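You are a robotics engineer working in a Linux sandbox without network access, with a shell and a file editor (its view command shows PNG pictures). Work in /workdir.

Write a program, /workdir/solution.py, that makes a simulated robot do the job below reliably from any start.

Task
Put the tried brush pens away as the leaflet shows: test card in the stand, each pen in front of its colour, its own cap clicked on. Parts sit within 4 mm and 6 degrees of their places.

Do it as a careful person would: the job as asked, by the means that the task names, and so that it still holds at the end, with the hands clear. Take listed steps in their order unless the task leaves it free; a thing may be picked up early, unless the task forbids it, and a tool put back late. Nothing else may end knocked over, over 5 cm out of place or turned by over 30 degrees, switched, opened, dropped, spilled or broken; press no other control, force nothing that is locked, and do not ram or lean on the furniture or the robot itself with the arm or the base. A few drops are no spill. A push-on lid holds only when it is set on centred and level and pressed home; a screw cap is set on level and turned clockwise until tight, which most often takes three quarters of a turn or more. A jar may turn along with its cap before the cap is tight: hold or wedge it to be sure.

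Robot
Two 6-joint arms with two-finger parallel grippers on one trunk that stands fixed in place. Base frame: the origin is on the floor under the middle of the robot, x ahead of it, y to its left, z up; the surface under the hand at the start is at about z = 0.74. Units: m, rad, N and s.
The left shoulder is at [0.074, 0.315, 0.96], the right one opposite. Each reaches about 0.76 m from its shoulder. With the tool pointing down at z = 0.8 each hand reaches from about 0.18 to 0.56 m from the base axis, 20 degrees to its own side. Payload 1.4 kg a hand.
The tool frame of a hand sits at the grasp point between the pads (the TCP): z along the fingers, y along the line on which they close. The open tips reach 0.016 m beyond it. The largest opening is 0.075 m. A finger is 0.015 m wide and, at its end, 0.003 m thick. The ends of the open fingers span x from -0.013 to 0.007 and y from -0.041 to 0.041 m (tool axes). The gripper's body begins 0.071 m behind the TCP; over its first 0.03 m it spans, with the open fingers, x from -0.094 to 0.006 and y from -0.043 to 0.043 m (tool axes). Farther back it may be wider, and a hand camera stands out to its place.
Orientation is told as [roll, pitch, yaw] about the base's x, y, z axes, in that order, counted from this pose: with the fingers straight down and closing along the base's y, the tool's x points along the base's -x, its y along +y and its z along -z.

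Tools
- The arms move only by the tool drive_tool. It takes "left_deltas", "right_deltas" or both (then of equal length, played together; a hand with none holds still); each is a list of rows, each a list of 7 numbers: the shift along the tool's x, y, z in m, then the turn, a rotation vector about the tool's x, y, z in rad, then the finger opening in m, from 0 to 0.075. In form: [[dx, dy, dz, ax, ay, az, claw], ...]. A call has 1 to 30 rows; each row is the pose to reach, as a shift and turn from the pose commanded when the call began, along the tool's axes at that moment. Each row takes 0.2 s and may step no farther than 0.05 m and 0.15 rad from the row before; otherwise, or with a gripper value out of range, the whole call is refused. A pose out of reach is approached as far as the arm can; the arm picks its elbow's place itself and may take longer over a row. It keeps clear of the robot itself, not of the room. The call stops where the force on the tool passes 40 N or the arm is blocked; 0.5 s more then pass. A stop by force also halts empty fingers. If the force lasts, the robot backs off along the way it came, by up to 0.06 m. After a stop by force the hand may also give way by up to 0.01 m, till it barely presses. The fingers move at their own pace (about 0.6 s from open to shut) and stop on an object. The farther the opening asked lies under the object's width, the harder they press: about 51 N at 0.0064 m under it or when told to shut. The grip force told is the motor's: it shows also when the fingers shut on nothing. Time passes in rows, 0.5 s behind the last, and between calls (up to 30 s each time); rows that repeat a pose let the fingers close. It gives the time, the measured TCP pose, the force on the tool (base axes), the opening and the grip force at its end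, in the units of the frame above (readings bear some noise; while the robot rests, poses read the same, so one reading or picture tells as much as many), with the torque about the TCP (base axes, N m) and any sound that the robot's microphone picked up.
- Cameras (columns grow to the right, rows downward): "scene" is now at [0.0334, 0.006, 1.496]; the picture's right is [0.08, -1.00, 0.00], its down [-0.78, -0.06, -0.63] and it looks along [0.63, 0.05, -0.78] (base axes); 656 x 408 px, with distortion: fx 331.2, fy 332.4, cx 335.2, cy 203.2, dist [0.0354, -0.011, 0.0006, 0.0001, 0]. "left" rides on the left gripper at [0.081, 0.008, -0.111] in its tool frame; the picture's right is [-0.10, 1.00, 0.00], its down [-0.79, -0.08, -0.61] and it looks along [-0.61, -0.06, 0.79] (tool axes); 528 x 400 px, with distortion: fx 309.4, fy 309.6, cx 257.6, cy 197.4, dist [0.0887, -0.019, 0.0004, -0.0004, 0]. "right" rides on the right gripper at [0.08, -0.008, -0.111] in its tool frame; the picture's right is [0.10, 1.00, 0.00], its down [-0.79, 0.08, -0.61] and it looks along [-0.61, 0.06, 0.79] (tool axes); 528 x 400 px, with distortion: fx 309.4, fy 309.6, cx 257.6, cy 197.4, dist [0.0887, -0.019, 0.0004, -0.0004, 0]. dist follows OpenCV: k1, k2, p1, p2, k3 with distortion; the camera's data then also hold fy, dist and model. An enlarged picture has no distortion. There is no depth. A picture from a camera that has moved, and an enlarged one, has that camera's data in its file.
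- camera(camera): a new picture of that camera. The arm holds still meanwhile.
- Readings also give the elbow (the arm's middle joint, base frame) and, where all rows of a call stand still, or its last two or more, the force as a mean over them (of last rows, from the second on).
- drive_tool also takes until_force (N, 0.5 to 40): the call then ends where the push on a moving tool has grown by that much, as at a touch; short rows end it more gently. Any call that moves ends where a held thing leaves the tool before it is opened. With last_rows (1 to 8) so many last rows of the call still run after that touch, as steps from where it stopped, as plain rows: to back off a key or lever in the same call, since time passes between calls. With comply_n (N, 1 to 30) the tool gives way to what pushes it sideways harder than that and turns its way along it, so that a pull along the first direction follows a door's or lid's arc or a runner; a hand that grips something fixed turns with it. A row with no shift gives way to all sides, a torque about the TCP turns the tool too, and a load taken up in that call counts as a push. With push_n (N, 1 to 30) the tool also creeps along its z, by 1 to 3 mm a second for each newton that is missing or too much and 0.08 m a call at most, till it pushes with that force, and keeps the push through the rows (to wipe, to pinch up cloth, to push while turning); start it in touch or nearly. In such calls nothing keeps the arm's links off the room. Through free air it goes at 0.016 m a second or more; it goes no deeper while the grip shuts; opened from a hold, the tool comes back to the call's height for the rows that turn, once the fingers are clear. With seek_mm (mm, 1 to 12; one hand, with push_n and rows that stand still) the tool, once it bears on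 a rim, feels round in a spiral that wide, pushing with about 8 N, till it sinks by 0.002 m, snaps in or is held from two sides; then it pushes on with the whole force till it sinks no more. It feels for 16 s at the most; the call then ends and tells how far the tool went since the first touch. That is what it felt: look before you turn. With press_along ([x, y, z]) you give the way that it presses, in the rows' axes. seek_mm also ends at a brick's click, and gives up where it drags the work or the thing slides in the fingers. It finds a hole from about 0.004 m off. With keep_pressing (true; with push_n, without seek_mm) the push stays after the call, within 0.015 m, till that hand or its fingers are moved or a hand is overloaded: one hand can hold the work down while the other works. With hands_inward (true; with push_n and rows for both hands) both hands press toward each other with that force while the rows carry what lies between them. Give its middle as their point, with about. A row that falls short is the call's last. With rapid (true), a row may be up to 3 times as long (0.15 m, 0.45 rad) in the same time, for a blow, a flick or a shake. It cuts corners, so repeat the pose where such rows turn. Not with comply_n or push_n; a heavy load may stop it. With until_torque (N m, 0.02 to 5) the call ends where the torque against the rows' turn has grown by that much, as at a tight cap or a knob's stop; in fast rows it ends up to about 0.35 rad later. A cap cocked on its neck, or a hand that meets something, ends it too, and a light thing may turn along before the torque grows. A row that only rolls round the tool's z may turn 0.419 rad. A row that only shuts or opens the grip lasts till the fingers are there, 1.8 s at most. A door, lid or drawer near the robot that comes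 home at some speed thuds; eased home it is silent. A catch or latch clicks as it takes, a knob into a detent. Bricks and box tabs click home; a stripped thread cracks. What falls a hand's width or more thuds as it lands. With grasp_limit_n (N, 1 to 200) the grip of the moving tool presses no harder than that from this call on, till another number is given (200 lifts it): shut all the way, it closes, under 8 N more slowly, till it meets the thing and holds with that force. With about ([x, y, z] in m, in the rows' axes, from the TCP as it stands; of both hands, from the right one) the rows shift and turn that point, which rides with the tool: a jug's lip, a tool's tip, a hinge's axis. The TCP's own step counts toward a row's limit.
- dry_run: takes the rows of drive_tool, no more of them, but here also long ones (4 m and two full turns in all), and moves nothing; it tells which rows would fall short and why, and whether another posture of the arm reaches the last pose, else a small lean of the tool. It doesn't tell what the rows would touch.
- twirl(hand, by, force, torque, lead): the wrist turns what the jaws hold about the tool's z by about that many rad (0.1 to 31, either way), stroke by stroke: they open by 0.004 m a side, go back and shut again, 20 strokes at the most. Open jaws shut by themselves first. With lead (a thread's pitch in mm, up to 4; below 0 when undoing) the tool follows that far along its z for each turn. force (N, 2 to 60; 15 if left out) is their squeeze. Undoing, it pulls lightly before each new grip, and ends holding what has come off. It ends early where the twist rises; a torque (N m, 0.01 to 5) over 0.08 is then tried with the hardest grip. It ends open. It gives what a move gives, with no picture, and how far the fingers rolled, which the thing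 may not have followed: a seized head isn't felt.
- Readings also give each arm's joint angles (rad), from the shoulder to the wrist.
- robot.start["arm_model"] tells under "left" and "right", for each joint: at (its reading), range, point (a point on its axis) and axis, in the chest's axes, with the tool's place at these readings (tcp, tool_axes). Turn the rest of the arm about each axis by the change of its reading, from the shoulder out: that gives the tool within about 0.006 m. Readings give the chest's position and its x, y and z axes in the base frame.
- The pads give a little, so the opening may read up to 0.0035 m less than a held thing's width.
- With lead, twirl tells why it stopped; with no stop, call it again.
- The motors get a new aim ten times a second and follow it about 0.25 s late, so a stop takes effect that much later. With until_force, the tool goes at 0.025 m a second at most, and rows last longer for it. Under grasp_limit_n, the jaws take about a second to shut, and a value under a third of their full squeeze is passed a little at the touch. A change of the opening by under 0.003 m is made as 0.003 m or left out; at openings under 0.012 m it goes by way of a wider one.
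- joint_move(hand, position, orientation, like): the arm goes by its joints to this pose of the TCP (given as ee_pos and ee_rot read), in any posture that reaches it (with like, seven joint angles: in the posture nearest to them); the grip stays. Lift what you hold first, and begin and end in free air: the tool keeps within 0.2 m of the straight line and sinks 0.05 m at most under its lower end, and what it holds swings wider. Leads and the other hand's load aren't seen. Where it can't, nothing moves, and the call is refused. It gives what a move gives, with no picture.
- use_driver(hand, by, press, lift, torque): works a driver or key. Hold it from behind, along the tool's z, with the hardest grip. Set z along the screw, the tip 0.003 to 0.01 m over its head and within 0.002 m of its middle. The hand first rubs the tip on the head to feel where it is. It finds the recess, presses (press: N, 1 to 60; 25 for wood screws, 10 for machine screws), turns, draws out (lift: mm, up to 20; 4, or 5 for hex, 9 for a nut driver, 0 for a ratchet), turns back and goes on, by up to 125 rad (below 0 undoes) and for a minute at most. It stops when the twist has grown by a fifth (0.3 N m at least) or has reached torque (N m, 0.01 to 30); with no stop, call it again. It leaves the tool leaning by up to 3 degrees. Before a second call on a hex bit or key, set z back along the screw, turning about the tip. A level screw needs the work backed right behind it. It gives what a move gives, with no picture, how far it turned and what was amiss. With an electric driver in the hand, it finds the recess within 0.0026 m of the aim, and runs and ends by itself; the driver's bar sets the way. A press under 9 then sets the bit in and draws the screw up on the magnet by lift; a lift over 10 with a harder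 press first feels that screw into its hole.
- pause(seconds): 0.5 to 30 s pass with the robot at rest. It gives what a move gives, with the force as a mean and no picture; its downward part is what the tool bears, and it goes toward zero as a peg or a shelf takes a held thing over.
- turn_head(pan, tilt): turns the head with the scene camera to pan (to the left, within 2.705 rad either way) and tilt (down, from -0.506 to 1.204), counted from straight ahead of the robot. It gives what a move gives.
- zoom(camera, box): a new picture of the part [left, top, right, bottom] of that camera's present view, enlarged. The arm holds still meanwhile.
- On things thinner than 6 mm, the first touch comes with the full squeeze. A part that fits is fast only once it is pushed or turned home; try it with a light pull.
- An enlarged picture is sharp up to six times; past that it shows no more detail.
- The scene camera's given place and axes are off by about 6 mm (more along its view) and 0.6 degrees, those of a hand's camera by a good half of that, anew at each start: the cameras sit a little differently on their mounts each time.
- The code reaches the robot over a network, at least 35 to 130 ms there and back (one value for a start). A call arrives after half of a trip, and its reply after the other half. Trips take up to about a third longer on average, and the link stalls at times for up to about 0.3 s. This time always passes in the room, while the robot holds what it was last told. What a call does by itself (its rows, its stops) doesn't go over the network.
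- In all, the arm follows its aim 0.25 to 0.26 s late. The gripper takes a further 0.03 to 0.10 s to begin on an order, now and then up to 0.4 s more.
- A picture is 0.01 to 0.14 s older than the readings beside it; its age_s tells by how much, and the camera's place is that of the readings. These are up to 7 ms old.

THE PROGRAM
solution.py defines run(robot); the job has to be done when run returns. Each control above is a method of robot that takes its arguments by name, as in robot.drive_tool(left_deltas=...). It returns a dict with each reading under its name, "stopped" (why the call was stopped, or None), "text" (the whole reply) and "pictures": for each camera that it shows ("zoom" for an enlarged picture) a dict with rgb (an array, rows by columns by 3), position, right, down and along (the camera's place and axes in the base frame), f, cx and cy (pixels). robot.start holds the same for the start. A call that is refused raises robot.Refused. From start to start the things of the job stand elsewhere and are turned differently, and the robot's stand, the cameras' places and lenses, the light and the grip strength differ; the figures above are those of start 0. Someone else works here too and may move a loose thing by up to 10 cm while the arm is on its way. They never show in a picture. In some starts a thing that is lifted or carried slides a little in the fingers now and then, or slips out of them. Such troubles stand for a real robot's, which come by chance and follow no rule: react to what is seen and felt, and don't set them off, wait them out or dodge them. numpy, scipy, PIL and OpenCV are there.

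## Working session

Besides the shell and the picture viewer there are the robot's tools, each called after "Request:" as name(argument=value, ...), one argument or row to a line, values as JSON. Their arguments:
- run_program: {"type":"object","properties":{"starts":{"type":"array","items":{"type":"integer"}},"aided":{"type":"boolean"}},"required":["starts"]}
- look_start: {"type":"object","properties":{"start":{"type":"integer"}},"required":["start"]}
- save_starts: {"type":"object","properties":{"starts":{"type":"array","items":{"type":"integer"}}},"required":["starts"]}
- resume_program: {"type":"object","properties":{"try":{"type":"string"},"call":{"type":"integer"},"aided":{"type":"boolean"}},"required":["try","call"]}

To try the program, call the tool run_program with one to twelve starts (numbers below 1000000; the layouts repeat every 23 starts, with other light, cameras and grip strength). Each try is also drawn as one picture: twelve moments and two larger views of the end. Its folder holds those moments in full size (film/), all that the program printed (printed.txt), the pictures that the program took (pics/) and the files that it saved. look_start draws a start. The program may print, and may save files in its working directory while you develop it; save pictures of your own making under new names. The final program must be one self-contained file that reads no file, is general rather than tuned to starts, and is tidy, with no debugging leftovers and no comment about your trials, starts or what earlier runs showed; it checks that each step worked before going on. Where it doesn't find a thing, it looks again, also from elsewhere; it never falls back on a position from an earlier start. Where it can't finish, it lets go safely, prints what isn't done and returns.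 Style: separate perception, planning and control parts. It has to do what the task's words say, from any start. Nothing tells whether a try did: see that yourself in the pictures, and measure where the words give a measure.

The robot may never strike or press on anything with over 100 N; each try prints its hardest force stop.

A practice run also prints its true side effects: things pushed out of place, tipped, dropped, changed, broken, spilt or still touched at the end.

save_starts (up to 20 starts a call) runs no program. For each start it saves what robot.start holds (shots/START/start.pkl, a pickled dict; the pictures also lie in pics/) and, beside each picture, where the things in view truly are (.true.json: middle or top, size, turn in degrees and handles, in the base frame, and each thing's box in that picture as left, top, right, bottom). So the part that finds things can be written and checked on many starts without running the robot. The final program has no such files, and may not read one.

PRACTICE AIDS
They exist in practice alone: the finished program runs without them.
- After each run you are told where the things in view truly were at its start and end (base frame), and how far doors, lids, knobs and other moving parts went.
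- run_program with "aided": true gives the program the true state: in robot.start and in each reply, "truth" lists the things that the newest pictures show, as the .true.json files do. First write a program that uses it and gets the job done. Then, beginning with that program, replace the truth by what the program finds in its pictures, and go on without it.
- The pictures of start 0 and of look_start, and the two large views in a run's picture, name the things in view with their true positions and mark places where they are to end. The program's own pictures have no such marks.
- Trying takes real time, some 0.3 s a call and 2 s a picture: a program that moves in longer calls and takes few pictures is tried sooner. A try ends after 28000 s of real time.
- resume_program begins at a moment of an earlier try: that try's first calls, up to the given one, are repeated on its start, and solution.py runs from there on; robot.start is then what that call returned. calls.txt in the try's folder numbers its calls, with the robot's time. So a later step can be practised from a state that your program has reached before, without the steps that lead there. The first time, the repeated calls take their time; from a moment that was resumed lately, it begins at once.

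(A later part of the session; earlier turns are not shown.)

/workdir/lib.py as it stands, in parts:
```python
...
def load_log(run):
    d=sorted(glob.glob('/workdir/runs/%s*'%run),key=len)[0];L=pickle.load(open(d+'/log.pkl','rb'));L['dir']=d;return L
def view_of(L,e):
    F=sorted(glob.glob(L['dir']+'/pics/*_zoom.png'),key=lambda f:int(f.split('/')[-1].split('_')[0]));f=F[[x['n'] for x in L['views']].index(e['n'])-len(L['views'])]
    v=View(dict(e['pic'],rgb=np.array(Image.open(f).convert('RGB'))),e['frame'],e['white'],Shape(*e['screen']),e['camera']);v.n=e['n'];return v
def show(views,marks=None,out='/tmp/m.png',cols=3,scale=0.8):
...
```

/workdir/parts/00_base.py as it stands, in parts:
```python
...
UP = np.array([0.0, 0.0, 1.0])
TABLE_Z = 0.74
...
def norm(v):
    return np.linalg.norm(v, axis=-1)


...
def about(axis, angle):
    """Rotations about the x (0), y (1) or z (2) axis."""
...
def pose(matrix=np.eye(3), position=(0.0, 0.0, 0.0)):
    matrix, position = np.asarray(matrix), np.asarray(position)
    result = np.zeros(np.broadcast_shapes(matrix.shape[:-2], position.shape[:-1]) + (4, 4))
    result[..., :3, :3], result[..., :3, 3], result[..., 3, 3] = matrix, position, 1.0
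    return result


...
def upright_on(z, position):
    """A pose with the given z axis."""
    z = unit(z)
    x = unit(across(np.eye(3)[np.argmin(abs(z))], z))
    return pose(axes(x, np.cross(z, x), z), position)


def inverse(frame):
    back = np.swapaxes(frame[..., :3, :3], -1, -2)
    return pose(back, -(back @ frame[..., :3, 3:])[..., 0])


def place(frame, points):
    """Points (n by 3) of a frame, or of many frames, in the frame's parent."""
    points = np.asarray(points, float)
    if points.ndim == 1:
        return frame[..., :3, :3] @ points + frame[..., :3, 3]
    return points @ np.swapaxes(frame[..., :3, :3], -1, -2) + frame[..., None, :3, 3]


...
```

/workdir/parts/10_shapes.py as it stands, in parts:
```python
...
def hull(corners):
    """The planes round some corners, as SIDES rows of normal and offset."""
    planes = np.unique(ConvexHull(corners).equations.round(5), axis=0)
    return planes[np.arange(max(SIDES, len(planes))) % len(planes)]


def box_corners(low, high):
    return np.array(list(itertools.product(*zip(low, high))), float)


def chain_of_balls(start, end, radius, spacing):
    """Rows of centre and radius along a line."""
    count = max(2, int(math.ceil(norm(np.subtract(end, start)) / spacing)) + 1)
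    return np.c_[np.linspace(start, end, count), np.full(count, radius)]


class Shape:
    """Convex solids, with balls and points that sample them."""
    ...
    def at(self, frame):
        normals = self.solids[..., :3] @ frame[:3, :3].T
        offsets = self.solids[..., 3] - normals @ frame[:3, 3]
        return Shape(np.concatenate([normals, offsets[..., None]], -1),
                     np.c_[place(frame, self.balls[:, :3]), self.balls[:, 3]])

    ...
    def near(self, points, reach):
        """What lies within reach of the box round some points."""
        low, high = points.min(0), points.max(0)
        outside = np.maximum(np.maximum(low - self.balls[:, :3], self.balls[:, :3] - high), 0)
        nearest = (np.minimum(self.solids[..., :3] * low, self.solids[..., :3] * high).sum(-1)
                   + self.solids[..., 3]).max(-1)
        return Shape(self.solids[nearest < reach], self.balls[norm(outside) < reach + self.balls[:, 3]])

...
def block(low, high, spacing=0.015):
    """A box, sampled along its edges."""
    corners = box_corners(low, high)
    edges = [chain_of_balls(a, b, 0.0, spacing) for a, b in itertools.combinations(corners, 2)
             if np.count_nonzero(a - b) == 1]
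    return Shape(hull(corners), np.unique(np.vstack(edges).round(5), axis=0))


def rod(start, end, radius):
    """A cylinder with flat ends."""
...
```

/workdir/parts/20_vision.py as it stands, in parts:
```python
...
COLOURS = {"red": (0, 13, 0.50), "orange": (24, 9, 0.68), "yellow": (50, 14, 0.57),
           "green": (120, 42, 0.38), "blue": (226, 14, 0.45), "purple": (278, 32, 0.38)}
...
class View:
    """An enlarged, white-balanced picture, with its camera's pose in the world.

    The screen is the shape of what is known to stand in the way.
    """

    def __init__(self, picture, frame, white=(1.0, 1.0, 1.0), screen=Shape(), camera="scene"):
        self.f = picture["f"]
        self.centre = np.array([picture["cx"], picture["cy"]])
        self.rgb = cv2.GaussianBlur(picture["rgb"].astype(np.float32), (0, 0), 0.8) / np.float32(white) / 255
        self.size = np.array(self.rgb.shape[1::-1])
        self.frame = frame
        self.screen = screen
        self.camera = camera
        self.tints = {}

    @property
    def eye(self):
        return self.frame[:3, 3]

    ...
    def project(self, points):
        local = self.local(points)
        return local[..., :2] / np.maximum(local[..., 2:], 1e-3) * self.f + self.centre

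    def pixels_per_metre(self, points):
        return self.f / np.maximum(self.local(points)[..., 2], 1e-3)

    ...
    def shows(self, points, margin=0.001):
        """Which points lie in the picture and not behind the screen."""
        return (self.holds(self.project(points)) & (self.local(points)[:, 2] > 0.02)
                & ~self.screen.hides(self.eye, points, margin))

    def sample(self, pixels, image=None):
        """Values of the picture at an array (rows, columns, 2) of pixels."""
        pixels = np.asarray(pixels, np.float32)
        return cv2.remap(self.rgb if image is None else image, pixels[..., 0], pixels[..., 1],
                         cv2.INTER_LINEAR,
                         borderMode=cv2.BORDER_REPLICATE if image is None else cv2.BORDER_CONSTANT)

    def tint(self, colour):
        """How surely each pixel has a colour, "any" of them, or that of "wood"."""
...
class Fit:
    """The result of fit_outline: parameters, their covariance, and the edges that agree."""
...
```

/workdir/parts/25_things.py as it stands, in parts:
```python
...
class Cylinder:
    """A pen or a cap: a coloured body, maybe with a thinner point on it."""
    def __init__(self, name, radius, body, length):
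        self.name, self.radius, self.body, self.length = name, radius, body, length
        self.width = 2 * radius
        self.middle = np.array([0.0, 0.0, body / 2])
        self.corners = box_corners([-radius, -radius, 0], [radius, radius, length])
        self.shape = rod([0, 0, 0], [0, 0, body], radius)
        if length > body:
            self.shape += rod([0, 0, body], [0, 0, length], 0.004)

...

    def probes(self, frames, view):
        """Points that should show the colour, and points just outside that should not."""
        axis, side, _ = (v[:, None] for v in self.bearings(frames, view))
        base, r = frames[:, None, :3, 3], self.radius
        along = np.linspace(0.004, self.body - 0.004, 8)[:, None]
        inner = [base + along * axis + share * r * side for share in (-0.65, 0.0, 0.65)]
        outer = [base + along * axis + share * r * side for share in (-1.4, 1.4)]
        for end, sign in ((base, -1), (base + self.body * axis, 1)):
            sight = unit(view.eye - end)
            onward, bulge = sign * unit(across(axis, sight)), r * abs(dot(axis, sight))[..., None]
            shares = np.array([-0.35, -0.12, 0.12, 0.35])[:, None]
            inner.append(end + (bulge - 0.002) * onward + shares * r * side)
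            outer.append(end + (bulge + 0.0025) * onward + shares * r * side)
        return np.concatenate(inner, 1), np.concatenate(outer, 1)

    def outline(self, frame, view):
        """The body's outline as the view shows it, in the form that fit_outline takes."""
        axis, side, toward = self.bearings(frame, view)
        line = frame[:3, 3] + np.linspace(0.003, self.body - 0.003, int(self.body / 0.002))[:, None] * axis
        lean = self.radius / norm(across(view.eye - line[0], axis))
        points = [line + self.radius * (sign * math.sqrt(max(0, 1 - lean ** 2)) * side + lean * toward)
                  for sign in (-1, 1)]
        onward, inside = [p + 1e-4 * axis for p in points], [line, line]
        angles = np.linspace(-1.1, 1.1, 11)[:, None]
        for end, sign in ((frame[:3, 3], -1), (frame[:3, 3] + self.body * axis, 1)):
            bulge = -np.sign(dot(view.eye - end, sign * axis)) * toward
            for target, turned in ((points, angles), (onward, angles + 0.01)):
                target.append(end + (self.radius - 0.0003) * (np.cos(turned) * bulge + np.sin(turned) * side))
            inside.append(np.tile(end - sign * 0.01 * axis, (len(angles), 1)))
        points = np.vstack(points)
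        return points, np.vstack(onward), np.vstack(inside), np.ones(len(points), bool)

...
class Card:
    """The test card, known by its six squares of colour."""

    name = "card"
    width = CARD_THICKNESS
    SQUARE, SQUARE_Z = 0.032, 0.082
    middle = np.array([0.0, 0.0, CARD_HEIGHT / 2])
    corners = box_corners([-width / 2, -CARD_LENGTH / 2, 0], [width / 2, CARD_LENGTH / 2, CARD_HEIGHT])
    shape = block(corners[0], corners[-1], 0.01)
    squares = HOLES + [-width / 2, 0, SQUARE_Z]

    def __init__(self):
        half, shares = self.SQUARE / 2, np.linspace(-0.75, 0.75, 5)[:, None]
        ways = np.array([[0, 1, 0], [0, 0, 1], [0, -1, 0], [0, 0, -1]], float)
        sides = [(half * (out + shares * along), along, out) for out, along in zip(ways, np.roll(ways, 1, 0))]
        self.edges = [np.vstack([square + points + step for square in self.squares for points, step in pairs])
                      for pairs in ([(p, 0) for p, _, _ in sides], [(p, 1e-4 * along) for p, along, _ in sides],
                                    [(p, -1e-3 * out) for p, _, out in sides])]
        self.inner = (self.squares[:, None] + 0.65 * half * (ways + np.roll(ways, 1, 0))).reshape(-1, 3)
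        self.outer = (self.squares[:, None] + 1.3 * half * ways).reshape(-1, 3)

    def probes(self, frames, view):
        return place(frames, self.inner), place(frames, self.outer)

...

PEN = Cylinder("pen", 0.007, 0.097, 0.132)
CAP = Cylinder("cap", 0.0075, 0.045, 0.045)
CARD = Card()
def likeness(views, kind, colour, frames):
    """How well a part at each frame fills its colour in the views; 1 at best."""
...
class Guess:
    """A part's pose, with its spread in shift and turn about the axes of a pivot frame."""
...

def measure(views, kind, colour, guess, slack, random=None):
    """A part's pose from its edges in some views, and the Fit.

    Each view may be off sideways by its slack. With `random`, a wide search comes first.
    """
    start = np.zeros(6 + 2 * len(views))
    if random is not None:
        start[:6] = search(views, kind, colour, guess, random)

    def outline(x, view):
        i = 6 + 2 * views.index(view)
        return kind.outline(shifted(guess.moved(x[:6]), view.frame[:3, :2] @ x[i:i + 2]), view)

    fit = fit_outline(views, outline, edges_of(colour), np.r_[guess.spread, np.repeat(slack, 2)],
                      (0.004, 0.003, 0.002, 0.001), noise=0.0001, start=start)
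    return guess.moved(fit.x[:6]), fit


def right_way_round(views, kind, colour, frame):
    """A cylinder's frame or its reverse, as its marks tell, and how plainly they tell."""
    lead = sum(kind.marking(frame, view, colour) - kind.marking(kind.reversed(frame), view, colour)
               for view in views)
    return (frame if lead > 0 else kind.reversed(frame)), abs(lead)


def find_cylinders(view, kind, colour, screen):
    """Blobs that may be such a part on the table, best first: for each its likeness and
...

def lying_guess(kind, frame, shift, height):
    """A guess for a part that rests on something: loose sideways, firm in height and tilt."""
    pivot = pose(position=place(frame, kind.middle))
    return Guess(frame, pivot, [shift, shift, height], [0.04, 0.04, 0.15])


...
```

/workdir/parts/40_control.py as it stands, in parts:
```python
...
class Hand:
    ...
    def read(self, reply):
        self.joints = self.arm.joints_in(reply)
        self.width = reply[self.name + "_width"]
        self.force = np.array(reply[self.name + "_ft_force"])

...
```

```bash
cd /workdir && python3 - <<'E'
import re
s=open('parts/25_things.py').read()
s=s.replace("np.linspace(0.003, self.body - 0.003, int(self.body / 0.002))","np.linspace(0.003, self.body - 0.003, self.samples)")
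s=s.replace("        self.width = 2 * radius\n","        self.width, self.samples = 2 * radius, int(body / 0.002)\n")
open('parts/25_things.py','w').write(s)
E
time timeout 550 python3 t11.py
```

```text
pen 26 [ 0.0687 -1.6065  0.8574 90.      2.5   ] [0.0781 0.2332 0.043  0.     1.7045]
[array([ 0.0798, -1.5471]), array([-0.0295, -1.5457]), array([ 0.0708, -1.5918]), array([ 0.0651, -1.5029]), array([ 0.0111, -1.6733]), array([ 0.1429, -1.6481])]
cap 39 [ 0.1301 -3.044   0.9545  0.      3.    ] [ 0.0604  1.8268  0.0434 42.4264  1.7364]
[array([ 0.0857, -1.5872]), array([ 0.1075, -3.1971]), array([ 0.0704, -3.0148]), array([ 0.1651, -3.2783]), array([ 0.1228, -4.0308]), array([ 0.1359, -3.256 ])]
[ 0.098  -0.2939  0.8939 90.      3.    ]
[[-0.8  0.6 -0.6  1.9 -0.4  1.2  0.9  9.1  2.7  1. ]
 [-0.8  0.6  2.1  0.4 -1.   0.4  0.1  8.8  2.9  1. ]
 [-1.1  0.4  1.2 -0.7  0.   1.5  0.3  9.3 -1.3  1. ]
 [-0.6  1.1  2.6 -0.3 -1.4 -0.4  0.1  2.4  2.9  1. ]
 [-0.7  1.  -0.1  0.9 -0.6  0.1 -0.   3.2 -2.5  1. ]
 [-0.8  0.9  0.4  0.8 -0.2 -0.2 -0.2  3.   5.2  0.9]
 [-0.6  1.   2.6  0.5 -1.2  0.4  0.4  6.8 -1.7  1. ]]
real	0m24.642s
user	0m20.955s
sys	0m0.763s
```

View /tmp/m.png

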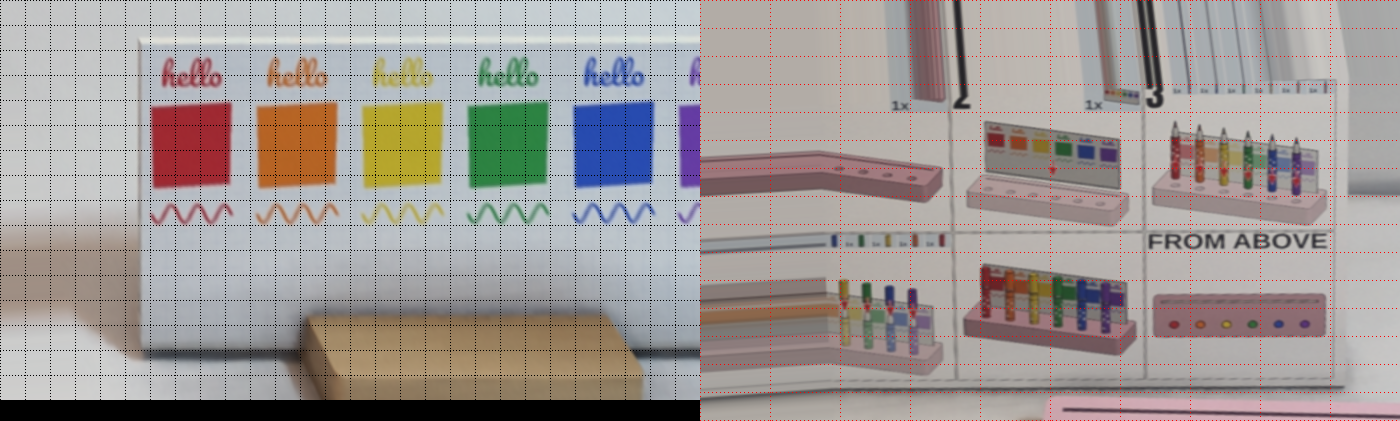

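```bash
cd /workdir && cat t9.py; python3 - <<'E'
exec(open('lib.py').read())
for s in (0,5,10):
    L=load_log('009_start%d'%s);T=L['truth']
    print(s,{k:(np.round(v['centre'],3).tolist(),round(v['yaw'])) for k,v in T.items() if 'pen cap' not in k and 'brush' not in k},[(e['tag'],e['camera']) for e in L['views'] if e['tag']!='cal'][:3])
V=[]
for s in (0,5,10):
    L=load_log('009_start%d'%s);V+=[view_of(L,e) for e in L['views'] if e['tag']=='tile']
print([v.size for v in V[:3]])
show(V,lambda k,v:[(np.array([[x,y,.74] for x in (.2,.3,.4) for y in (-.1,0,.1)]),(255,0,255))],scale=.6)
E
```

```text
exec(open('lib.py').read())
SS=(0,1,3,5,6,10,19);rng=np.random.default_rng(0)
for s in SS:
    L=load_log('009_start%d'%s);T=L['truth'];stand=L['stand'];ts=pose(np.eye(3),np.array(T['pink pen stand']['centre'])+[-0.0178,0,0.02]);W=ts@inverse(stand)
    V={}
    for e in L['views']: V.setdefault(e['tag'],[]).append(view_of(L,e))
    t=time.time();f,sc=find_card(V['tile'][2],(0.5,-0.5),(0.88,0.0));g=Guess(f,pose(position=place(f,CARD.middle)),[.004,.004,.001],[.003,.04,.05])
    f1,fit=measure([V['close'][2]],CARD,'any',g,[0.001]);f2,fit2=measure([V['close'][2]]+V['test card'],CARD,'any',g,[0.002,0.001,0.001])
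    c=T['pen test card'];d=lambda f:(np.r_[(place(W@f,CARD.middle)-c['centre'])*1e3,np.degrees(np.arctan2(f[1,0],f[0,0]))-90-c['yaw'],np.degrees(np.arccos(f[2,2]))]).round(1)
    print(s,'card',round(sc,2),d(f1),round(fit.support,2),d(f2),round(fit2.support,2),CARD.colours(f1,V['close'][2])==list(COLOURS),round(time.time()-t,1))
    for kind,tile,cl,tag,nm in ((PEN,0,0,'brush','%s brush pen'),(CAP,1,1,'cap','%s pen cap')):
        o=[]
        for col in COLOURS:
            c=T[nm%col];F=find_cylinders(V['tile'][tile],kind,col,CARD.shape.at(f1)+block([0.1,-.3,-.04],[.4,.4,.3],1).at(stand))
            if not F: o.append(col+' none');continue
            sc,f=F[0];f,fit=measure([V['close'][cl]],kind,col,lying_guess(kind,f,.004,.004),[.0005],rng);f,lead=right_way_round([V['close'][cl]],kind,col,f)
            e1=(place(W@f,[0,0,kind.length/2])-c['centre'])*1e3
            f2,fit2=measure([V['close'][cl]]+V[tag],kind,col,lying_guess(kind,f,.004,.006),[.002,.001,.001],rng);e2=(place(W@f2,[0,0,kind.length/2])-c['centre'])*1e3
            o.append('%s %.2f/%.2f/%.2f [%.0f %.0f %.0f|%.0f %.0f %.0f] t%.0f/%d'%(col[0],sc,fit.support,lead,*e1,*e2,np.degrees(np.arccos(f2[2,2])),c['tilt']))
        print('   ',' '.join(o))
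0 {'pen test card': ([0.577, -0.154, 0.808], -85), 'notched pen rest': ([0.533, 0.463, 0.749], -92), 'pink pen stand': ([0.55, 0.13, 0.76], -90), 'leaflet': ([0.746, 0.152, 0.873], -91), 'wooden peg board': ([0.409, -0.06, 0.75], -128), 'wooden card rest': ([0.575, -0.155, 0.751], -85)} [(None, 'scene'), (None, 'scene'), ('tile', 'scene')]
5 {'pen test card': ([0.74, -0.35, 0.808], -85), 'notched pen rest': ([0.572, 0.318, 0.749], -79), 'leaflet': ([0.83, 0.125, 0.873], -88), 'pink pen stand': ([0.65, -0.02, 0.76], -90), 'wooden peg board': ([0.506, -0.161, 0.75], -90), 'wooden card rest': ([0.737, -0.35, 0.751], -85)} [(None, 'scene'), (None, 'scene'), ('tile', 'scene')]
10 {'pen test card': ([0.798, -0.316, 0.808], -118), 'notched pen rest': ([0.545, 0.325, 0.749], -98), 'pink pen stand': ([0.6, -0.02, 0.76], -90), 'leaflet': ([0.829, 0.049, 0.873], -98), 'wooden peg board': ([0.511, -0.259, 0.75], -121), 'wooden card rest': ([0.796, -0.315, 0.751], -118)} [(None, 'scene'), (None, 'scene'), ('tile', 'scene')]
[array([656, 412]), array([656, 412]), array([656, 412])]
```

View /tmp/m.png

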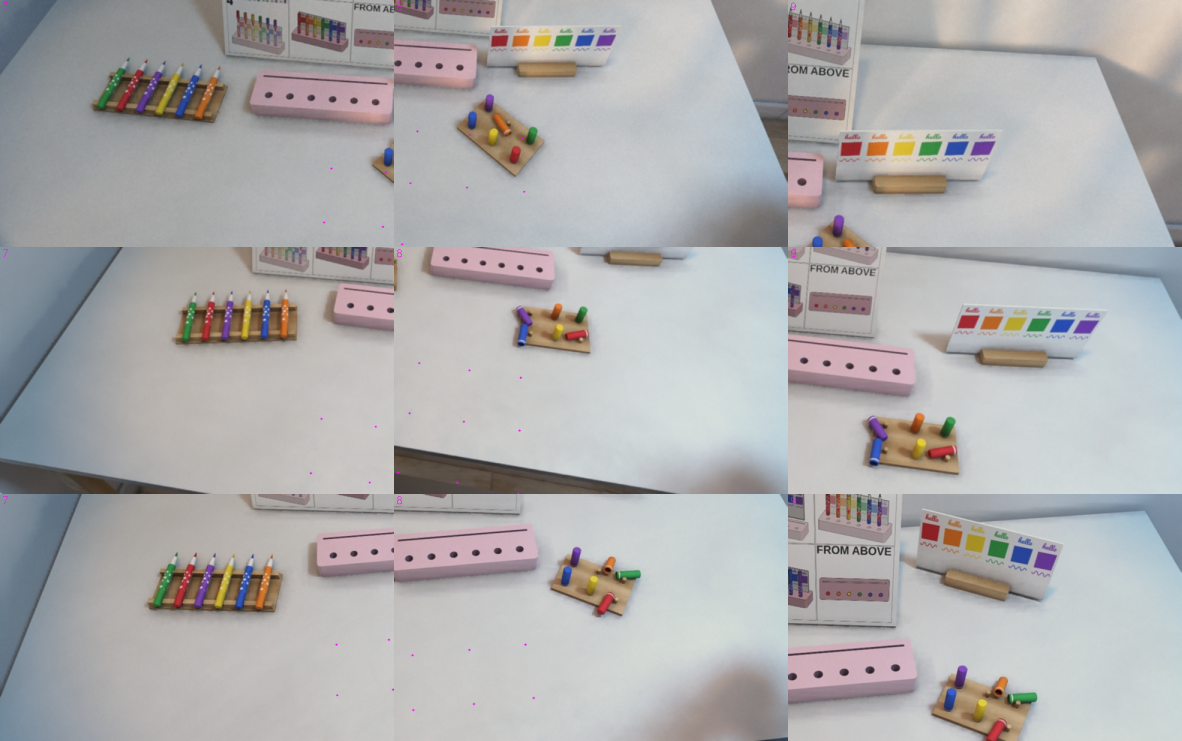

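```bash
cd /workdir && python3 - <<'E'
s=open('parts/25_things.py').read()
# card squares are slightly skewed
old=s[s.index("    def __init__(self):\n        half, shares"):s.index("    def probes(self, frames, view):\n        return place(frames, self.inner)")]
new='''    def __init__(self):
        starts, ends = self.SQUARE, np.roll(self.SQUARE, 1, 0)
        line = (starts + np.linspace(0.13, 0.87, 5)[:, None, None] * (ends - starts)).reshape(-1, 3)
        onward = line + 0.01 * np.tile(ends - starts, (5, 1))
        self.edges, (self.inner, self.outer) = (
            [(self.squares[:, None] + points).reshape(-1, 3) for points in group]
            for group in ((line, onward, 0.9 * line), (0.65 * starts, 0.65 * (starts + ends))))

'''
s=s.replace(old,new)
s=s.replace("    SQUARE, SQUARE_Z = 0.032, 0.082\n","    SQUARE = np.array([[0, 0.016, 0.0154], [0, -0.016, 0.0174], [0, -0.0154, -0.0154], [0, 0.0154, -0.0174]])\n")
s=s.replace("[-width / 2, 0, SQUARE_Z]","[-width / 2, 0, 0.0826]")
s=s.replace('PEN = Cylinder("pen", 0.007, 0.097, 0.132)','PEN = Cylinder("pen", 0.007, 0.0955, 0.132)')
s=s.replace('''def measure(views, kind, colour, guess, slack, random=None):
    """A part's pose from its edges in some views, and the Fit.

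    Each view may be off sideways by its slack. With `random`, a wide search comes first.
    """
''','''def measure(views, kind, colour, guess, random=None):
    """A part's pose from its edges in some views, and the Fit.

    Each view may be off sideways by its slack. With `random`, a wide search comes first.
    """
    slack = [view.slack for view in views]
''')
i=s.index("def lying_guess");
s=s[:i]+'''def resting_guess(kind, frame, shift):
    """A guess for a part that rests on something: loose sideways, firm in height and tilt."""
    tilt = 0.02 if abs(frame[2, 2]) > 0.9 else 0.12 if kind is CAP else 0.04
    return Guess(frame, pose(position=place(frame, kind.middle)), [shift, shift, 0.004], [tilt, tilt, 0.15])


def pin_down(views, kind, colour, frames, random):
    """The pose of a resting cylinder from its rough frames, and how well it fits (2 at best)."""
    results = []
    for frame in frames:
        if kind is CAP and frame[2, 2] > 0.9:
            frame = upright_on(UP, frame[:3, 3])
        frame, fit = measure(views, kind, colour, resting_guess(kind, frame, 0.005), random)
        seeing = [shifted_view for shifted_view in views if shifted_view.shows(place(frame, [kind.middle]))[0]]
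        if seeing:
            if abs(frame[2, 2]) < 0.9:
                frame = right_way_round(seeing, kind, colour, frame)[0]
            results.append((frame, fit.support + likeness(seeing, kind, colour, frame[None])[0]))
    return max(results, key=lambda result: result[1], default=(None, 0.0))


# ---- the things that stand about; their frames lie on the floor under their middles

BOARD_Z, CARD_REST_Z = 0.748, 0.746


def match_upright(view, image, points, weights, low, high, step):
    """The frame (x, y and yaw between low and high) at which weighted points of a thing
    gather most from an image, and how much."""
    low, high = np.array(low, float), np.array(high, float)
    lever = norm(points[:, :2]).max()
    for size in (step, step / 3, step / 9):
        steps = np.array([size, size, size / lever])
        scale = view.pixels_per_metre(np.r_[(low + high)[:2] / 2, TABLE_Z])
        blurred = cv2.GaussianBlur(image, (0, 0), max(0.4 * size * scale, 0.8))
        xs, ys, yaws = (np.arange(a, b + d / 2, d) for a, b, d in zip(low, high, steps))
        spots = np.array([[x, y, 0.0] for x in xs for y in ys])
        scores = np.array([view.sample(view.project(spots[:, None] + points @ about(2, yaw).T), blurred) @ weights
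                           for yaw in yaws])
        i, j = np.unravel_index(scores.argmax(), scores.shape)
        best = np.r_[spots[j, :2], yaws[i]]
        low, high = best - 1.4 * steps, best + 1.4 * steps
    return pose(about(2, best[2]), np.r_[best[:2], 0.0]), scores.max()


def weighted(inner, outer):
    return np.vstack([inner, outer]), np.r_[np.full(len(inner), 1 / len(inner)), np.full(len(outer), -1 / len(outer))]


def rectangle(half_x, half_y, z):
    corners = np.array([[-half_x, -half_y, z], [half_x, -half_y, z], [half_x, half_y, z], [-half_x, half_y, z]])
    return np.vstack([np.linspace(a, b, 8, endpoint=False) for a, b in zip(corners, np.roll(corners, 1, 0))])


class Board:
    """A wooden board of a known size, with fittings on it."""

    def __init__(self, half_x, half_y, z, fittings):
        self.corners = box_corners([-half_x, -half_y, TABLE_Z], [half_x, half_y, z])
        self.shape = sum(fittings, block(self.corners[0], self.corners[-1], 0.01))
        inner = np.vstack([rectangle(half_x - 0.004, half_y - 0.004, z), rectangle(half_x / 2, half_y / 2, z)[::2]])
        self.pattern = weighted(inner, rectangle(half_x + 0.005, half_y + 0.005, z - 0.003))

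    def find(self, view, near, reach):
        """Its frame within reach of a point, and its likeness."""
        image = np.maximum(view.tint("wood"), 0.5 * view.tint("any"))
        return match_upright(view, image, *self.pattern, [*near[:2] - reach, -1.6], [*near[:2] + reach, 1.6], 0.012)


PEN_REST = Board(0.045, 0.125, 0.745, [block([x - 0.006, -0.125, TABLE_Z], [x + 0.006, 0.125, 0.759], 0.008)
                                       for x in (-0.033, 0.033)])
PEG_BOARD = Board(0.045, 0.07, BOARD_Z, [rod([x, y, TABLE_Z], [x, y, 0.76], 0.0045)
                                         for x in (-0.025, 0.025) for y in (-0.05, 0.0, 0.05)])
CARD_REST = block([-0.027, -0.06, -0.006], [0.023, 0.06, 0.016])


def find_card(view, low, high):
    """The rough frame of the card standing in its rest, and its likeness."""
    raised = pose(position=[0, 0, CARD_REST_Z])
    points, weights = weighted(place(raised, CARD.inner), place(raised, CARD.outer))
    frame, score = match_upright(view, view.tint("any"), points, weights, [*low, -1.1], [*high, 1.1], 0.008)
    return frame @ raised, score


def on_leaflet(y, z):
    """Points on the leaflet's leaning face."""
    y, z = np.broadcast_arrays(y, z)
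    return np.stack([0.72 * (z - 0.873), y, z], -1).reshape(-1, 3)


LEAFLET_CORNERS = on_leaflet([[-0.215], [0.215]], [TABLE_Z, 1.01])
LEAFLET = Shape(hull(np.vstack([LEAFLET_CORNERS - [0.008, 0, 0], LEAFLET_CORNERS * [0, 1, 1] + [0.11, 0, 0]])),
                np.vstack([chain_of_balls(LEAFLET_CORNERS[a], LEAFLET_CORNERS[b], 0.005, 0.03)
                           for a, b in ((0, 1), (1, 3), (3, 2))]))


def find_leaflet(view, stand):
    """The frame of the leaflet behind the stand, from the lines between its pictures."""
    grey = view.rgb.mean(-1)
    size = 2 * int(0.003 * view.pixels_per_metre(stand[:3, 3])) + 1
    lines = np.minimum(1 - grey / cv2.morphologyEx(grey, cv2.MORPH_CLOSE, np.ones((size, size))), 0.15)
    columns, rows = np.array([[-0.206], [-0.069], [0.069], [0.206]]), np.array([[0.75], [0.854]])
    inner, *outer = (np.vstack([on_leaflet(columns + aside, np.linspace(0.765, 0.945, 14)),
                                on_leaflet(np.linspace(-0.2, 0.2, 20), rows + aside)])
                     for aside in (0.0, -0.006, 0.006))
    x, y = stand[:2, 3]
    return match_upright(view, lines, *weighted(inner, np.vstack(outer)),
                         [x + 0.13, y - 0.12, -0.3], [x + 0.33, y + 0.24, 0.3], 0.006)
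'''
s=s.replace("shifted_view","view")
open('parts/25_things.py','w').write(s)
s=open('parts/20_vision.py').read()
s=s.replace("        self.camera = camera\n","        self.camera = camera\n        self.slack = 0.002 if camera == \"scene\" else 0.001\n")
s=s.replace("    The screen is the shape of what is known to stand in the way.\n","    The screen is the shape of what is known to stand in the way, and the slack is how far\n    the camera's pose may be off sideways.\n")
open('parts/20_vision.py','w').write(s)
E
cat > t9.py <<'E'
exec(open('lib.py').read())
SS=(0,1,3,5,6,10,19);rng=np.random.default_rng(0)
for s in SS:
    L=load_log('009_start%d'%s);T=L['truth'];stand=L['stand'];ts=pose(np.eye(3),np.array(T['pink pen stand']['centre'])+[-0.0178,0,0.02]);W=ts@inverse(stand)
    V={}
    for e in L['views']: V.setdefault(e['tag'],[]).append(view_of(L,e))
    def d(f,n,p=(0,0,0)):
        c=T[n];f=W@f;return '%s'%np.r_[(place(f,np.array(p,float))-c['centre'])[:2]*1e3,(np.degrees(np.arctan2(f[1,0],f[0,0]))-c['yaw'])%180-90].round().astype(int)
    t=time.time();c=np.array(T['pen test card']['centre']);f,sc=find_card(V['close'][2],c[:2]-.1,c[:2]+.1);f1,fit=measure([V['close'][2]],CARD,'any',resting_guess(CARD,f,.004))
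    lf,ls=find_leaflet(V['leaflet'][1],stand);t1=time.time()-t
    pr,ps=PEN_REST.find(V['tile'][0],np.array(T['notched pen rest']['centre'])+.01,.06);pb,bs=PEG_BOARD.find(V['tile'][1],np.array(T['wooden peg board']['centre'])+.01,.06)
    print(s,'card %.2f'%sc,d(f1,'pen test card',CARD.middle),'%.2f'%fit.support,'leaf %.3f'%ls,d(lf,'leaflet'),'rest %.2f'%ps,d(pr,'notched pen rest'),'board %.2f'%bs,d(pb,'wooden peg board'),round(t1,1),round(time.time()-t,1))
    for kind,tile,cl,tag,nm in ((PEN,0,0,'brush','%s brush pen'),(CAP,1,1,'cap','%s pen cap')):
        o=[]
        for col in COLOURS:
            c=T[nm%col];F=find_cylinders(V['tile'][tile],kind,col,CARD.shape.at(f1)+LEAFLET.at(lf))
            if not F: o.append(col+' none');continue
            f,q=pin_down([V['close'][cl]]+V[tag],kind,col,F[0][1],rng);e=(place(W@f,[0,0,kind.length/2])-c['centre'])*1e3
            o.append('%s %.1f/%.1f [%.0f %.0f %.0f] t%.0f/%d'%(col[0],F[0][0],q,*e,np.degrees(np.arccos(f[2,2])),c['tilt'])+(' y%.0f/%.0f'%(np.degrees(np.arctan2(f[1,2],f[0,2])),c['yaw']) if c['tilt']>45 and kind is CAP else ''))
        print('   ',' '.join(o))
print(T['red pen cap'],T['red brush pen'])
E
time timeout 550 python3 t9.py
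```

```text
0 card 0.83 [-3 42  0] 0.88 leaf 0.050 [-1  4  0] rest 0.57 [ 3 -2 -1] board 0.80 [ 0  2 -1] 1.1 1.2
    r 0.9/1.8 [-1 2 0] t90/90 o 0.7/1.6 [-0 0 -1] t90/90 y 0.8/1.8 [-1 1 0] t90/90 g 0.9/1.8 [-1 2 -0] t90/90 b 0.8/1.8 [-1 1 -0] t90/90 p 0.9/1.9 [-1 2 0] t90/90
    r 1.0/2.0 [1 0 2] t0/0 o 0.9/1.9 [1 0 -1] t91/90 y32/123 y 1.0/1.8 [1 0 2] t1/0 g 0.9/1.9 [0 1 4] t0/0 b 0.9/1.8 [0 -1 3] t1/0 p 0.9/1.8 [2 1 0] t2/0
1 card 1.00 [ 1 -1  0] 1.00 leaf 0.050 [-15  -3   0] rest 0.67 [ 3  3 -1] board 0.80 [ 0  1 -1] 0.9 1.0
    r 0.9/1.7 [2 1 -0] t90/90 o 0.7/1.5 [4 2 -2] t90/90 y 0.9/1.8 [3 1 0] t90/90 g 0.9/1.5 [2 1 0] t90/90 b 0.9/1.6 [3 2 -1] t90/90 p 0.8/1.7 [2 2 0] t90/90
    r 0.9/1.9 [2 -1 1] t1/0 o 0.8/1.4 [0 2 3] t89/90 y45/-124 y 1.0/1.8 [2 -2 0] t3/0 g 0.9/1.8 [2 -1 -1] t91/90 y-128/33 b 1.0/1.8 [1 0 1] t93/90 y32/157 p 0.9/1.9 [1 0 1] t92/90 y11/-157
3 card 1.00 [1 0 0] 1.00 leaf 0.042 [-19  45   0] rest 0.65 [3 2 1] board 0.83 [-1 -2  0] 1.1 1.2
    r 0.8/1.5 [-3 -1 -1] t90/90 o 0.7/1.2 [-3 -2 -1] t90/90 y 0.8/1.5 [-2 -1 -1] t90/90 g 0.8/1.4 [-3 -2 -1] t90/90 b 0.7/1.5 [-4 -2 -1] t90/90 p 0.7/1.7 [-3 -1 -1] t90/90
    r 0.9/1.9 [-1 0 2] t0/0 o 0.9/1.8 [-1 -0 0] t0/0 y 1.0/1.8 [-1 0 -0] t1/0 g 0.8/1.9 [-1 1 -0] t115/113 y-74/-129 b 0.9/1.7 [-1 -0 1] t0/0 p 0.9/1.7 [-1 1 0] t0/0
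5 card 0.83 [-4 41  0] 0.83 leaf 0.048 [-15   1   0] rest 0.65 [5 2 0] board 0.73 [-2  3  1] 1.0 1.1
    r 0.8/1.8 [0 2 -0] t91/90 o 0.6/1.6 [0 1 -2] t91/90 y 0.8/1.7 [0 1 -1] t91/90 g 0.8/1.8 [0 1 -0] t91/90 b 0.7/1.8 [0 0 -1] t90/90 p 0.7/1.8 [0 2 -0] t91/90
    r 0.9/1.9 [1 -0 1] t89/90 y111/-55 o 0.9/1.8 [2 -0 1] t0/0 y 0.9/1.7 [2 -0 -0] t1/0 g 0.9/1.8 [2 -0 2] t2/0 b 0.9/1.9 [2 0 -1] t91/90 y-7/-91 p 0.8/1.9 [1 -0 0] t89/90 y-149/-22
6 card 1.00 [ 1 -1  0] 1.00 leaf 0.055 [0 2 0] rest 0.74 [ 0 -2  0] board 0.89 [-1  1  0] 1.0 1.1
    r 0.8/1.7 [1 0 -0] t90/90 o 0.9/1.6 [1 -0 -0] t90/90 y 0.8/1.8 [1 -0 -1] t90/90 g 0.8/1.5 [2 0 -1] t90/90 b 0.8/1.8 [2 -0 -1] t90/90 p 0.8/1.8 [1 0 -0] t90/90
    r 0.8/1.9 [-3 1 5] t81/90 y141/-42 o 0.9/1.8 [-0 0 1] t0/0 y 1.0/1.9 [0 0 0] t0/0 g 0.9/1.7 [0 -1 1] t1/0 b 0.8/1.9 [-0 -1 1] t90/90 y-157/113 p 0.9/1.6 [-1 -0 4] t0/0
10 card 1.00 [1 1 0] 1.00 leaf 0.050 [-16   4  -1] rest 0.62 [4 4 0] board 0.66 [-3  3 -1] 0.8 0.9
    r 0.9/1.7 [1 1 -0] t90/90 o 0.8/1.8 [1 0 -0] t90/90 y 0.9/1.8 [1 1 0] t90/90 g 0.9/1.8 [1 1 -2] t90/90 b 0.8/1.9 [0 1 0] t90/90 p 0.9/1.9 [0 1 1] t90/90
    r 1.0/1.9 [-0 -1 1] t88/90 y142/-129 o 0.6/1.7 [0 0 -3] t113/112 y-29/-67 y 0.9/1.7 [1 -0 -2] t1/0 g 0.9/1.8 [1 -1 -2] t90/90 y-92/178 b 0.9/1.7 [0 0 1] t0/0 p 0.9/1.7 [0 0 -1] t0/0
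19 card 1.00 [ 0 -1  0] 1.00 leaf 0.052 [   5 -137    1] rest 0.62 [2 3 0] board 0.81 [-1  1  3] 0.8 0.9
    r 0.9/1.7 [2 1 -0] t90/90 o 0.8/1.5 [1 1 0] t90/90 y 0.9/1.7 [2 1 -0] t90/90 g 0.8/1.7 [2 0 1] t90/90 b 0.8/1.8 [2 1 1] t90/90 p 0.8/1.8 [2 1 1] t90/90
    r 0.9/1.9 [0 -1 4] t0/0 o 0.9/1.8 [1 0 -2] t91/90 y14/-156 y 0.9/1.8 [0 -0 0] t0/0 g 0.9/1.7 [-1 -1 3] t0/0 b 0.9/1.8 [-0 -1 3] t0/0 p 0.9/1.8 [1 -1 1] t89/90 y163/-38
{'name': 'red pen cap', 'centre': [0.369, -0.285, 0.77], 'size': [0.015, 0.015, 0.045], 'yaw': -76.0, 'tilt': 0, 'foot_top_z': [0.748, 0.793]} {'name': 'red brush pen', 'centre': [0.486, 0.319, 0.76], 'size': [0.014, 0.014, 0.132], 'yaw': -110.0, 'tilt': 90, 'foot_top_z': [0.752, 0.768]}
real	0m30.116s
user	0m32.499s
sys	0m0.893s
```

```bash
cd /workdir && cat > t12.py <<'E'
exec(open('lib.py').read())
VV=[];M=[]
for s in (0,5,3,19,1,6):
    L=load_log('009_start%d'%s);T=L['truth'];stand=L['stand'];Wi=stand@inverse(pose(np.eye(3),np.array(T['pink pen stand']['centre'])+[-0.0178,0,0.02]));V={}
    for e in L['views']: V.setdefault(e['tag'],[]).append(view_of(L,e))
    c=T['pen test card'];f=Wi@pose(about(2,np.radians(c['yaw']+90)),c['centre'])@pose(position=-CARD.middle);v=V['close'][2]
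    print(s,[tuple(x) for x in (cv2.cvtColor(v.sample(v.project(place(f,CARD.squares))[None]),cv2.COLOR_RGB2HSV)[0]*[1,100,100]).round().astype(int).tolist()])
    v=V['leaflet'][1];lf,ls=find_leaflet(v,stand);c=T['leaflet'];tf=Wi@pose(about(2,np.radians(c['yaw']+90)),np.array(c['centre'])*[1,1,0])
    P=np.vstack([on_leaflet(np.array([[-0.206], [-0.069], [0.069], [0.206]]), np.linspace(0.765, 0.945, 14)),on_leaflet(np.linspace(-0.2, 0.2, 20), np.array([[0.75], [0.854]]))])
    VV.append(v);M.append([(place(lf,P),(255,0,0)),(place(tf,P),(0,0,255))])
show(VV[1:5],lambda k,v:M[k+1],cols=2,scale=.85)
E
python3 t12.py
```

```text
0 [(357, 76, 64), (26, 84, 89), (49, 76, 95), (127, 61, 61), (223, 74, 71), (271, 60, 65)]
5 [(356, 74, 68), (26, 80, 77), (53, 75, 78), (134, 65, 56), (224, 77, 75), (264, 62, 70)]
3 [(358, 74, 79), (26, 80, 88), (51, 76, 85), (132, 63, 60), (223, 74, 75), (268, 60, 70)]
19 [(357, 76, 68), (25, 83, 80), (51, 78, 81), (132, 64, 54), (225, 75, 73), (267, 61, 69)]
1 [(357, 75, 68), (26, 81, 78), (52, 76, 78), (134, 65, 55), (224, 77, 73), (266, 62, 68)]
6 [(356, 74, 77), (26, 80, 87), (52, 75, 85), (135, 65, 60), (224, 76, 78), (265, 61, 72)]
```

View /tmp/m.png

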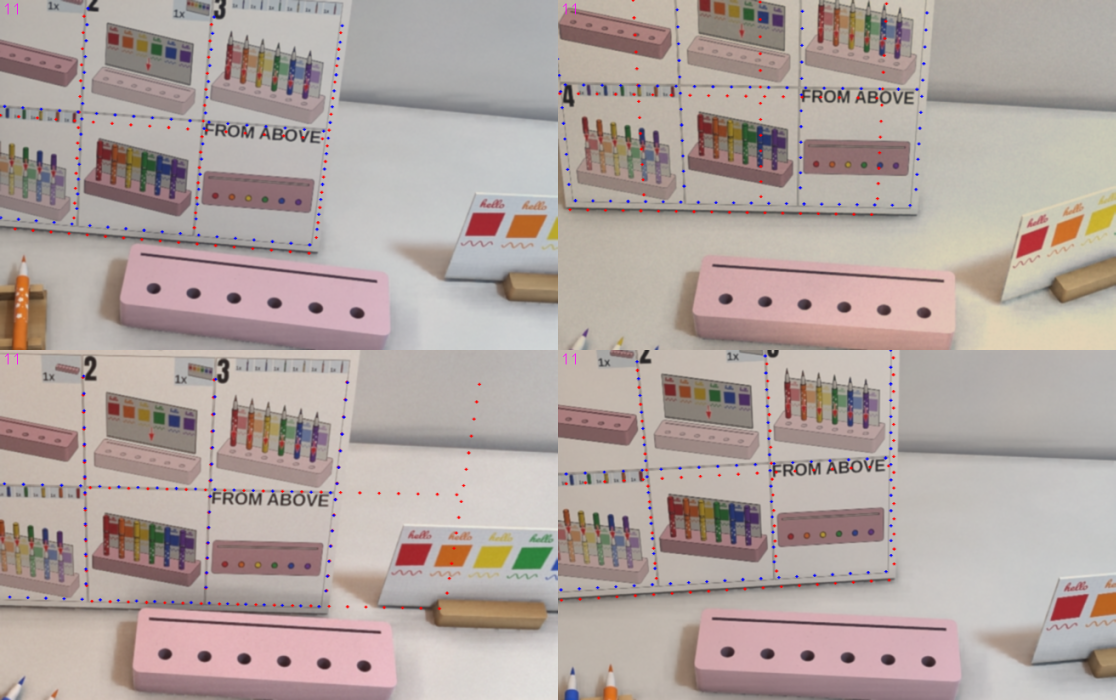

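```bash
cd /workdir && python3 - <<'E'
s=open('parts/25_things.py').read()
a=s.index("    low, high = np.array(low, float), np.array(high, float)\n    lever");b=s.index("def weighted(")
s=s[:a]+'''    low, high = np.array(low, float), np.array(high, float)
    steps = np.array([step, step, step / norm(points[:, :2]).max()])
    scale = view.pixels_per_metre(np.r_[(low + high)[:2] / 2, TABLE_Z])

    def ranked(places, share):
        blurred = cv2.GaussianBlur(image, (0, 0), max(0.4 * share * step * scale, 0.8))
        frames = pose(about(2, places[:, 2]), places * [1, 1, 0])
        scores = np.concatenate([view.sample(view.project(place(some, points)), blurred) @ weights
                                 for some in np.array_split(frames, 1 + len(frames) // 2000)])
        return places[np.argsort(-scores)], scores.max()

    def grid(low, high, share):
        return np.array(list(itertools.product(*map(np.arange, low, high + 1e-9, share * steps))))

    places, results = ranked(grid(low, high, 1), 1)[0], []
    for _ in range(5):
        best, places = places[0], places[abs((places - places[0]) / steps).max(1) > 1.5]
        for share in (1 / 3, 1 / 9):
            finer, score = ranked(grid(best - 4 * share * steps, best + 4 * share * steps, share), share)
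            best = finer[0]
        results.append((pose(about(2, best[2]), best * [1, 1, 0]), score))
    return max(results, key=lambda result: result[1])


'''+s[b:]
s=s.replace("np.ones((size, size))), 0.15)","np.ones((size, size))), 0.1)")
s=s.replace("np.array([[0.75], [0.854]])","np.array([[0.74], [0.75], [0.854]])").replace("np.linspace(0.765, 0.945, 14)","np.linspace(0.765, 0.945, 20)").replace("np.linspace(-0.2, 0.2, 20), rows","np.linspace(-0.2, 0.2, 16), rows").replace("for aside in (0.0, -0.006, 0.006))","for aside in (0.0, -0.005, 0.005))")
open('parts/25_things.py','w').write(s)
E
sed 's/^    for kind,tile,cl,tag,nm in/    continue\n    for kind,tile,cl,tag,nm in/; s/^print(T.*//' t9.py > t9b.py; python3 t9b.py
```

```text
0 card 1.00 [1 0 0] 1.00 leaf 0.047 [-1  4  0] rest 0.57 [ 3 -3 -1] board 0.80 [ 0  2 -2] 1.4 1.6
1 card 1.00 [ 1 -1  0] 1.00 leaf 0.048 [1 0 0] rest 0.67 [4 3 0] board 0.81 [0 1 0] 1.4 1.6
3 card 1.00 [2 0 0] 1.00 leaf 0.043 [1 2 0] rest 0.64 [4 3 0] board 0.83 [ 0 -1  0] 1.7 1.9
5 card 1.00 [-1 -1  0] 1.00 leaf 0.047 [1 2 1] rest 0.66 [6 3 0] board 0.73 [-1  3  2] 1.4 1.6
6 card 1.00 [ 0 -1  0] 1.00 leaf 0.050 [1 2 0] rest 0.74 [ 0 -2  0] board 0.89 [-1  1  0] 1.6 1.8
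10 card 1.00 [1 1 0] 1.00 leaf 0.048 [1 4 0] rest 0.62 [4 4 0] board 0.66 [-3  3 -1] 1.7 1.9
19 card 1.00 [ 0 -1  0] 1.00 leaf 0.042 [-1  0  1] rest 0.62 [2 3 0] board 0.81 [0 3 1] 1.7 1.9
```

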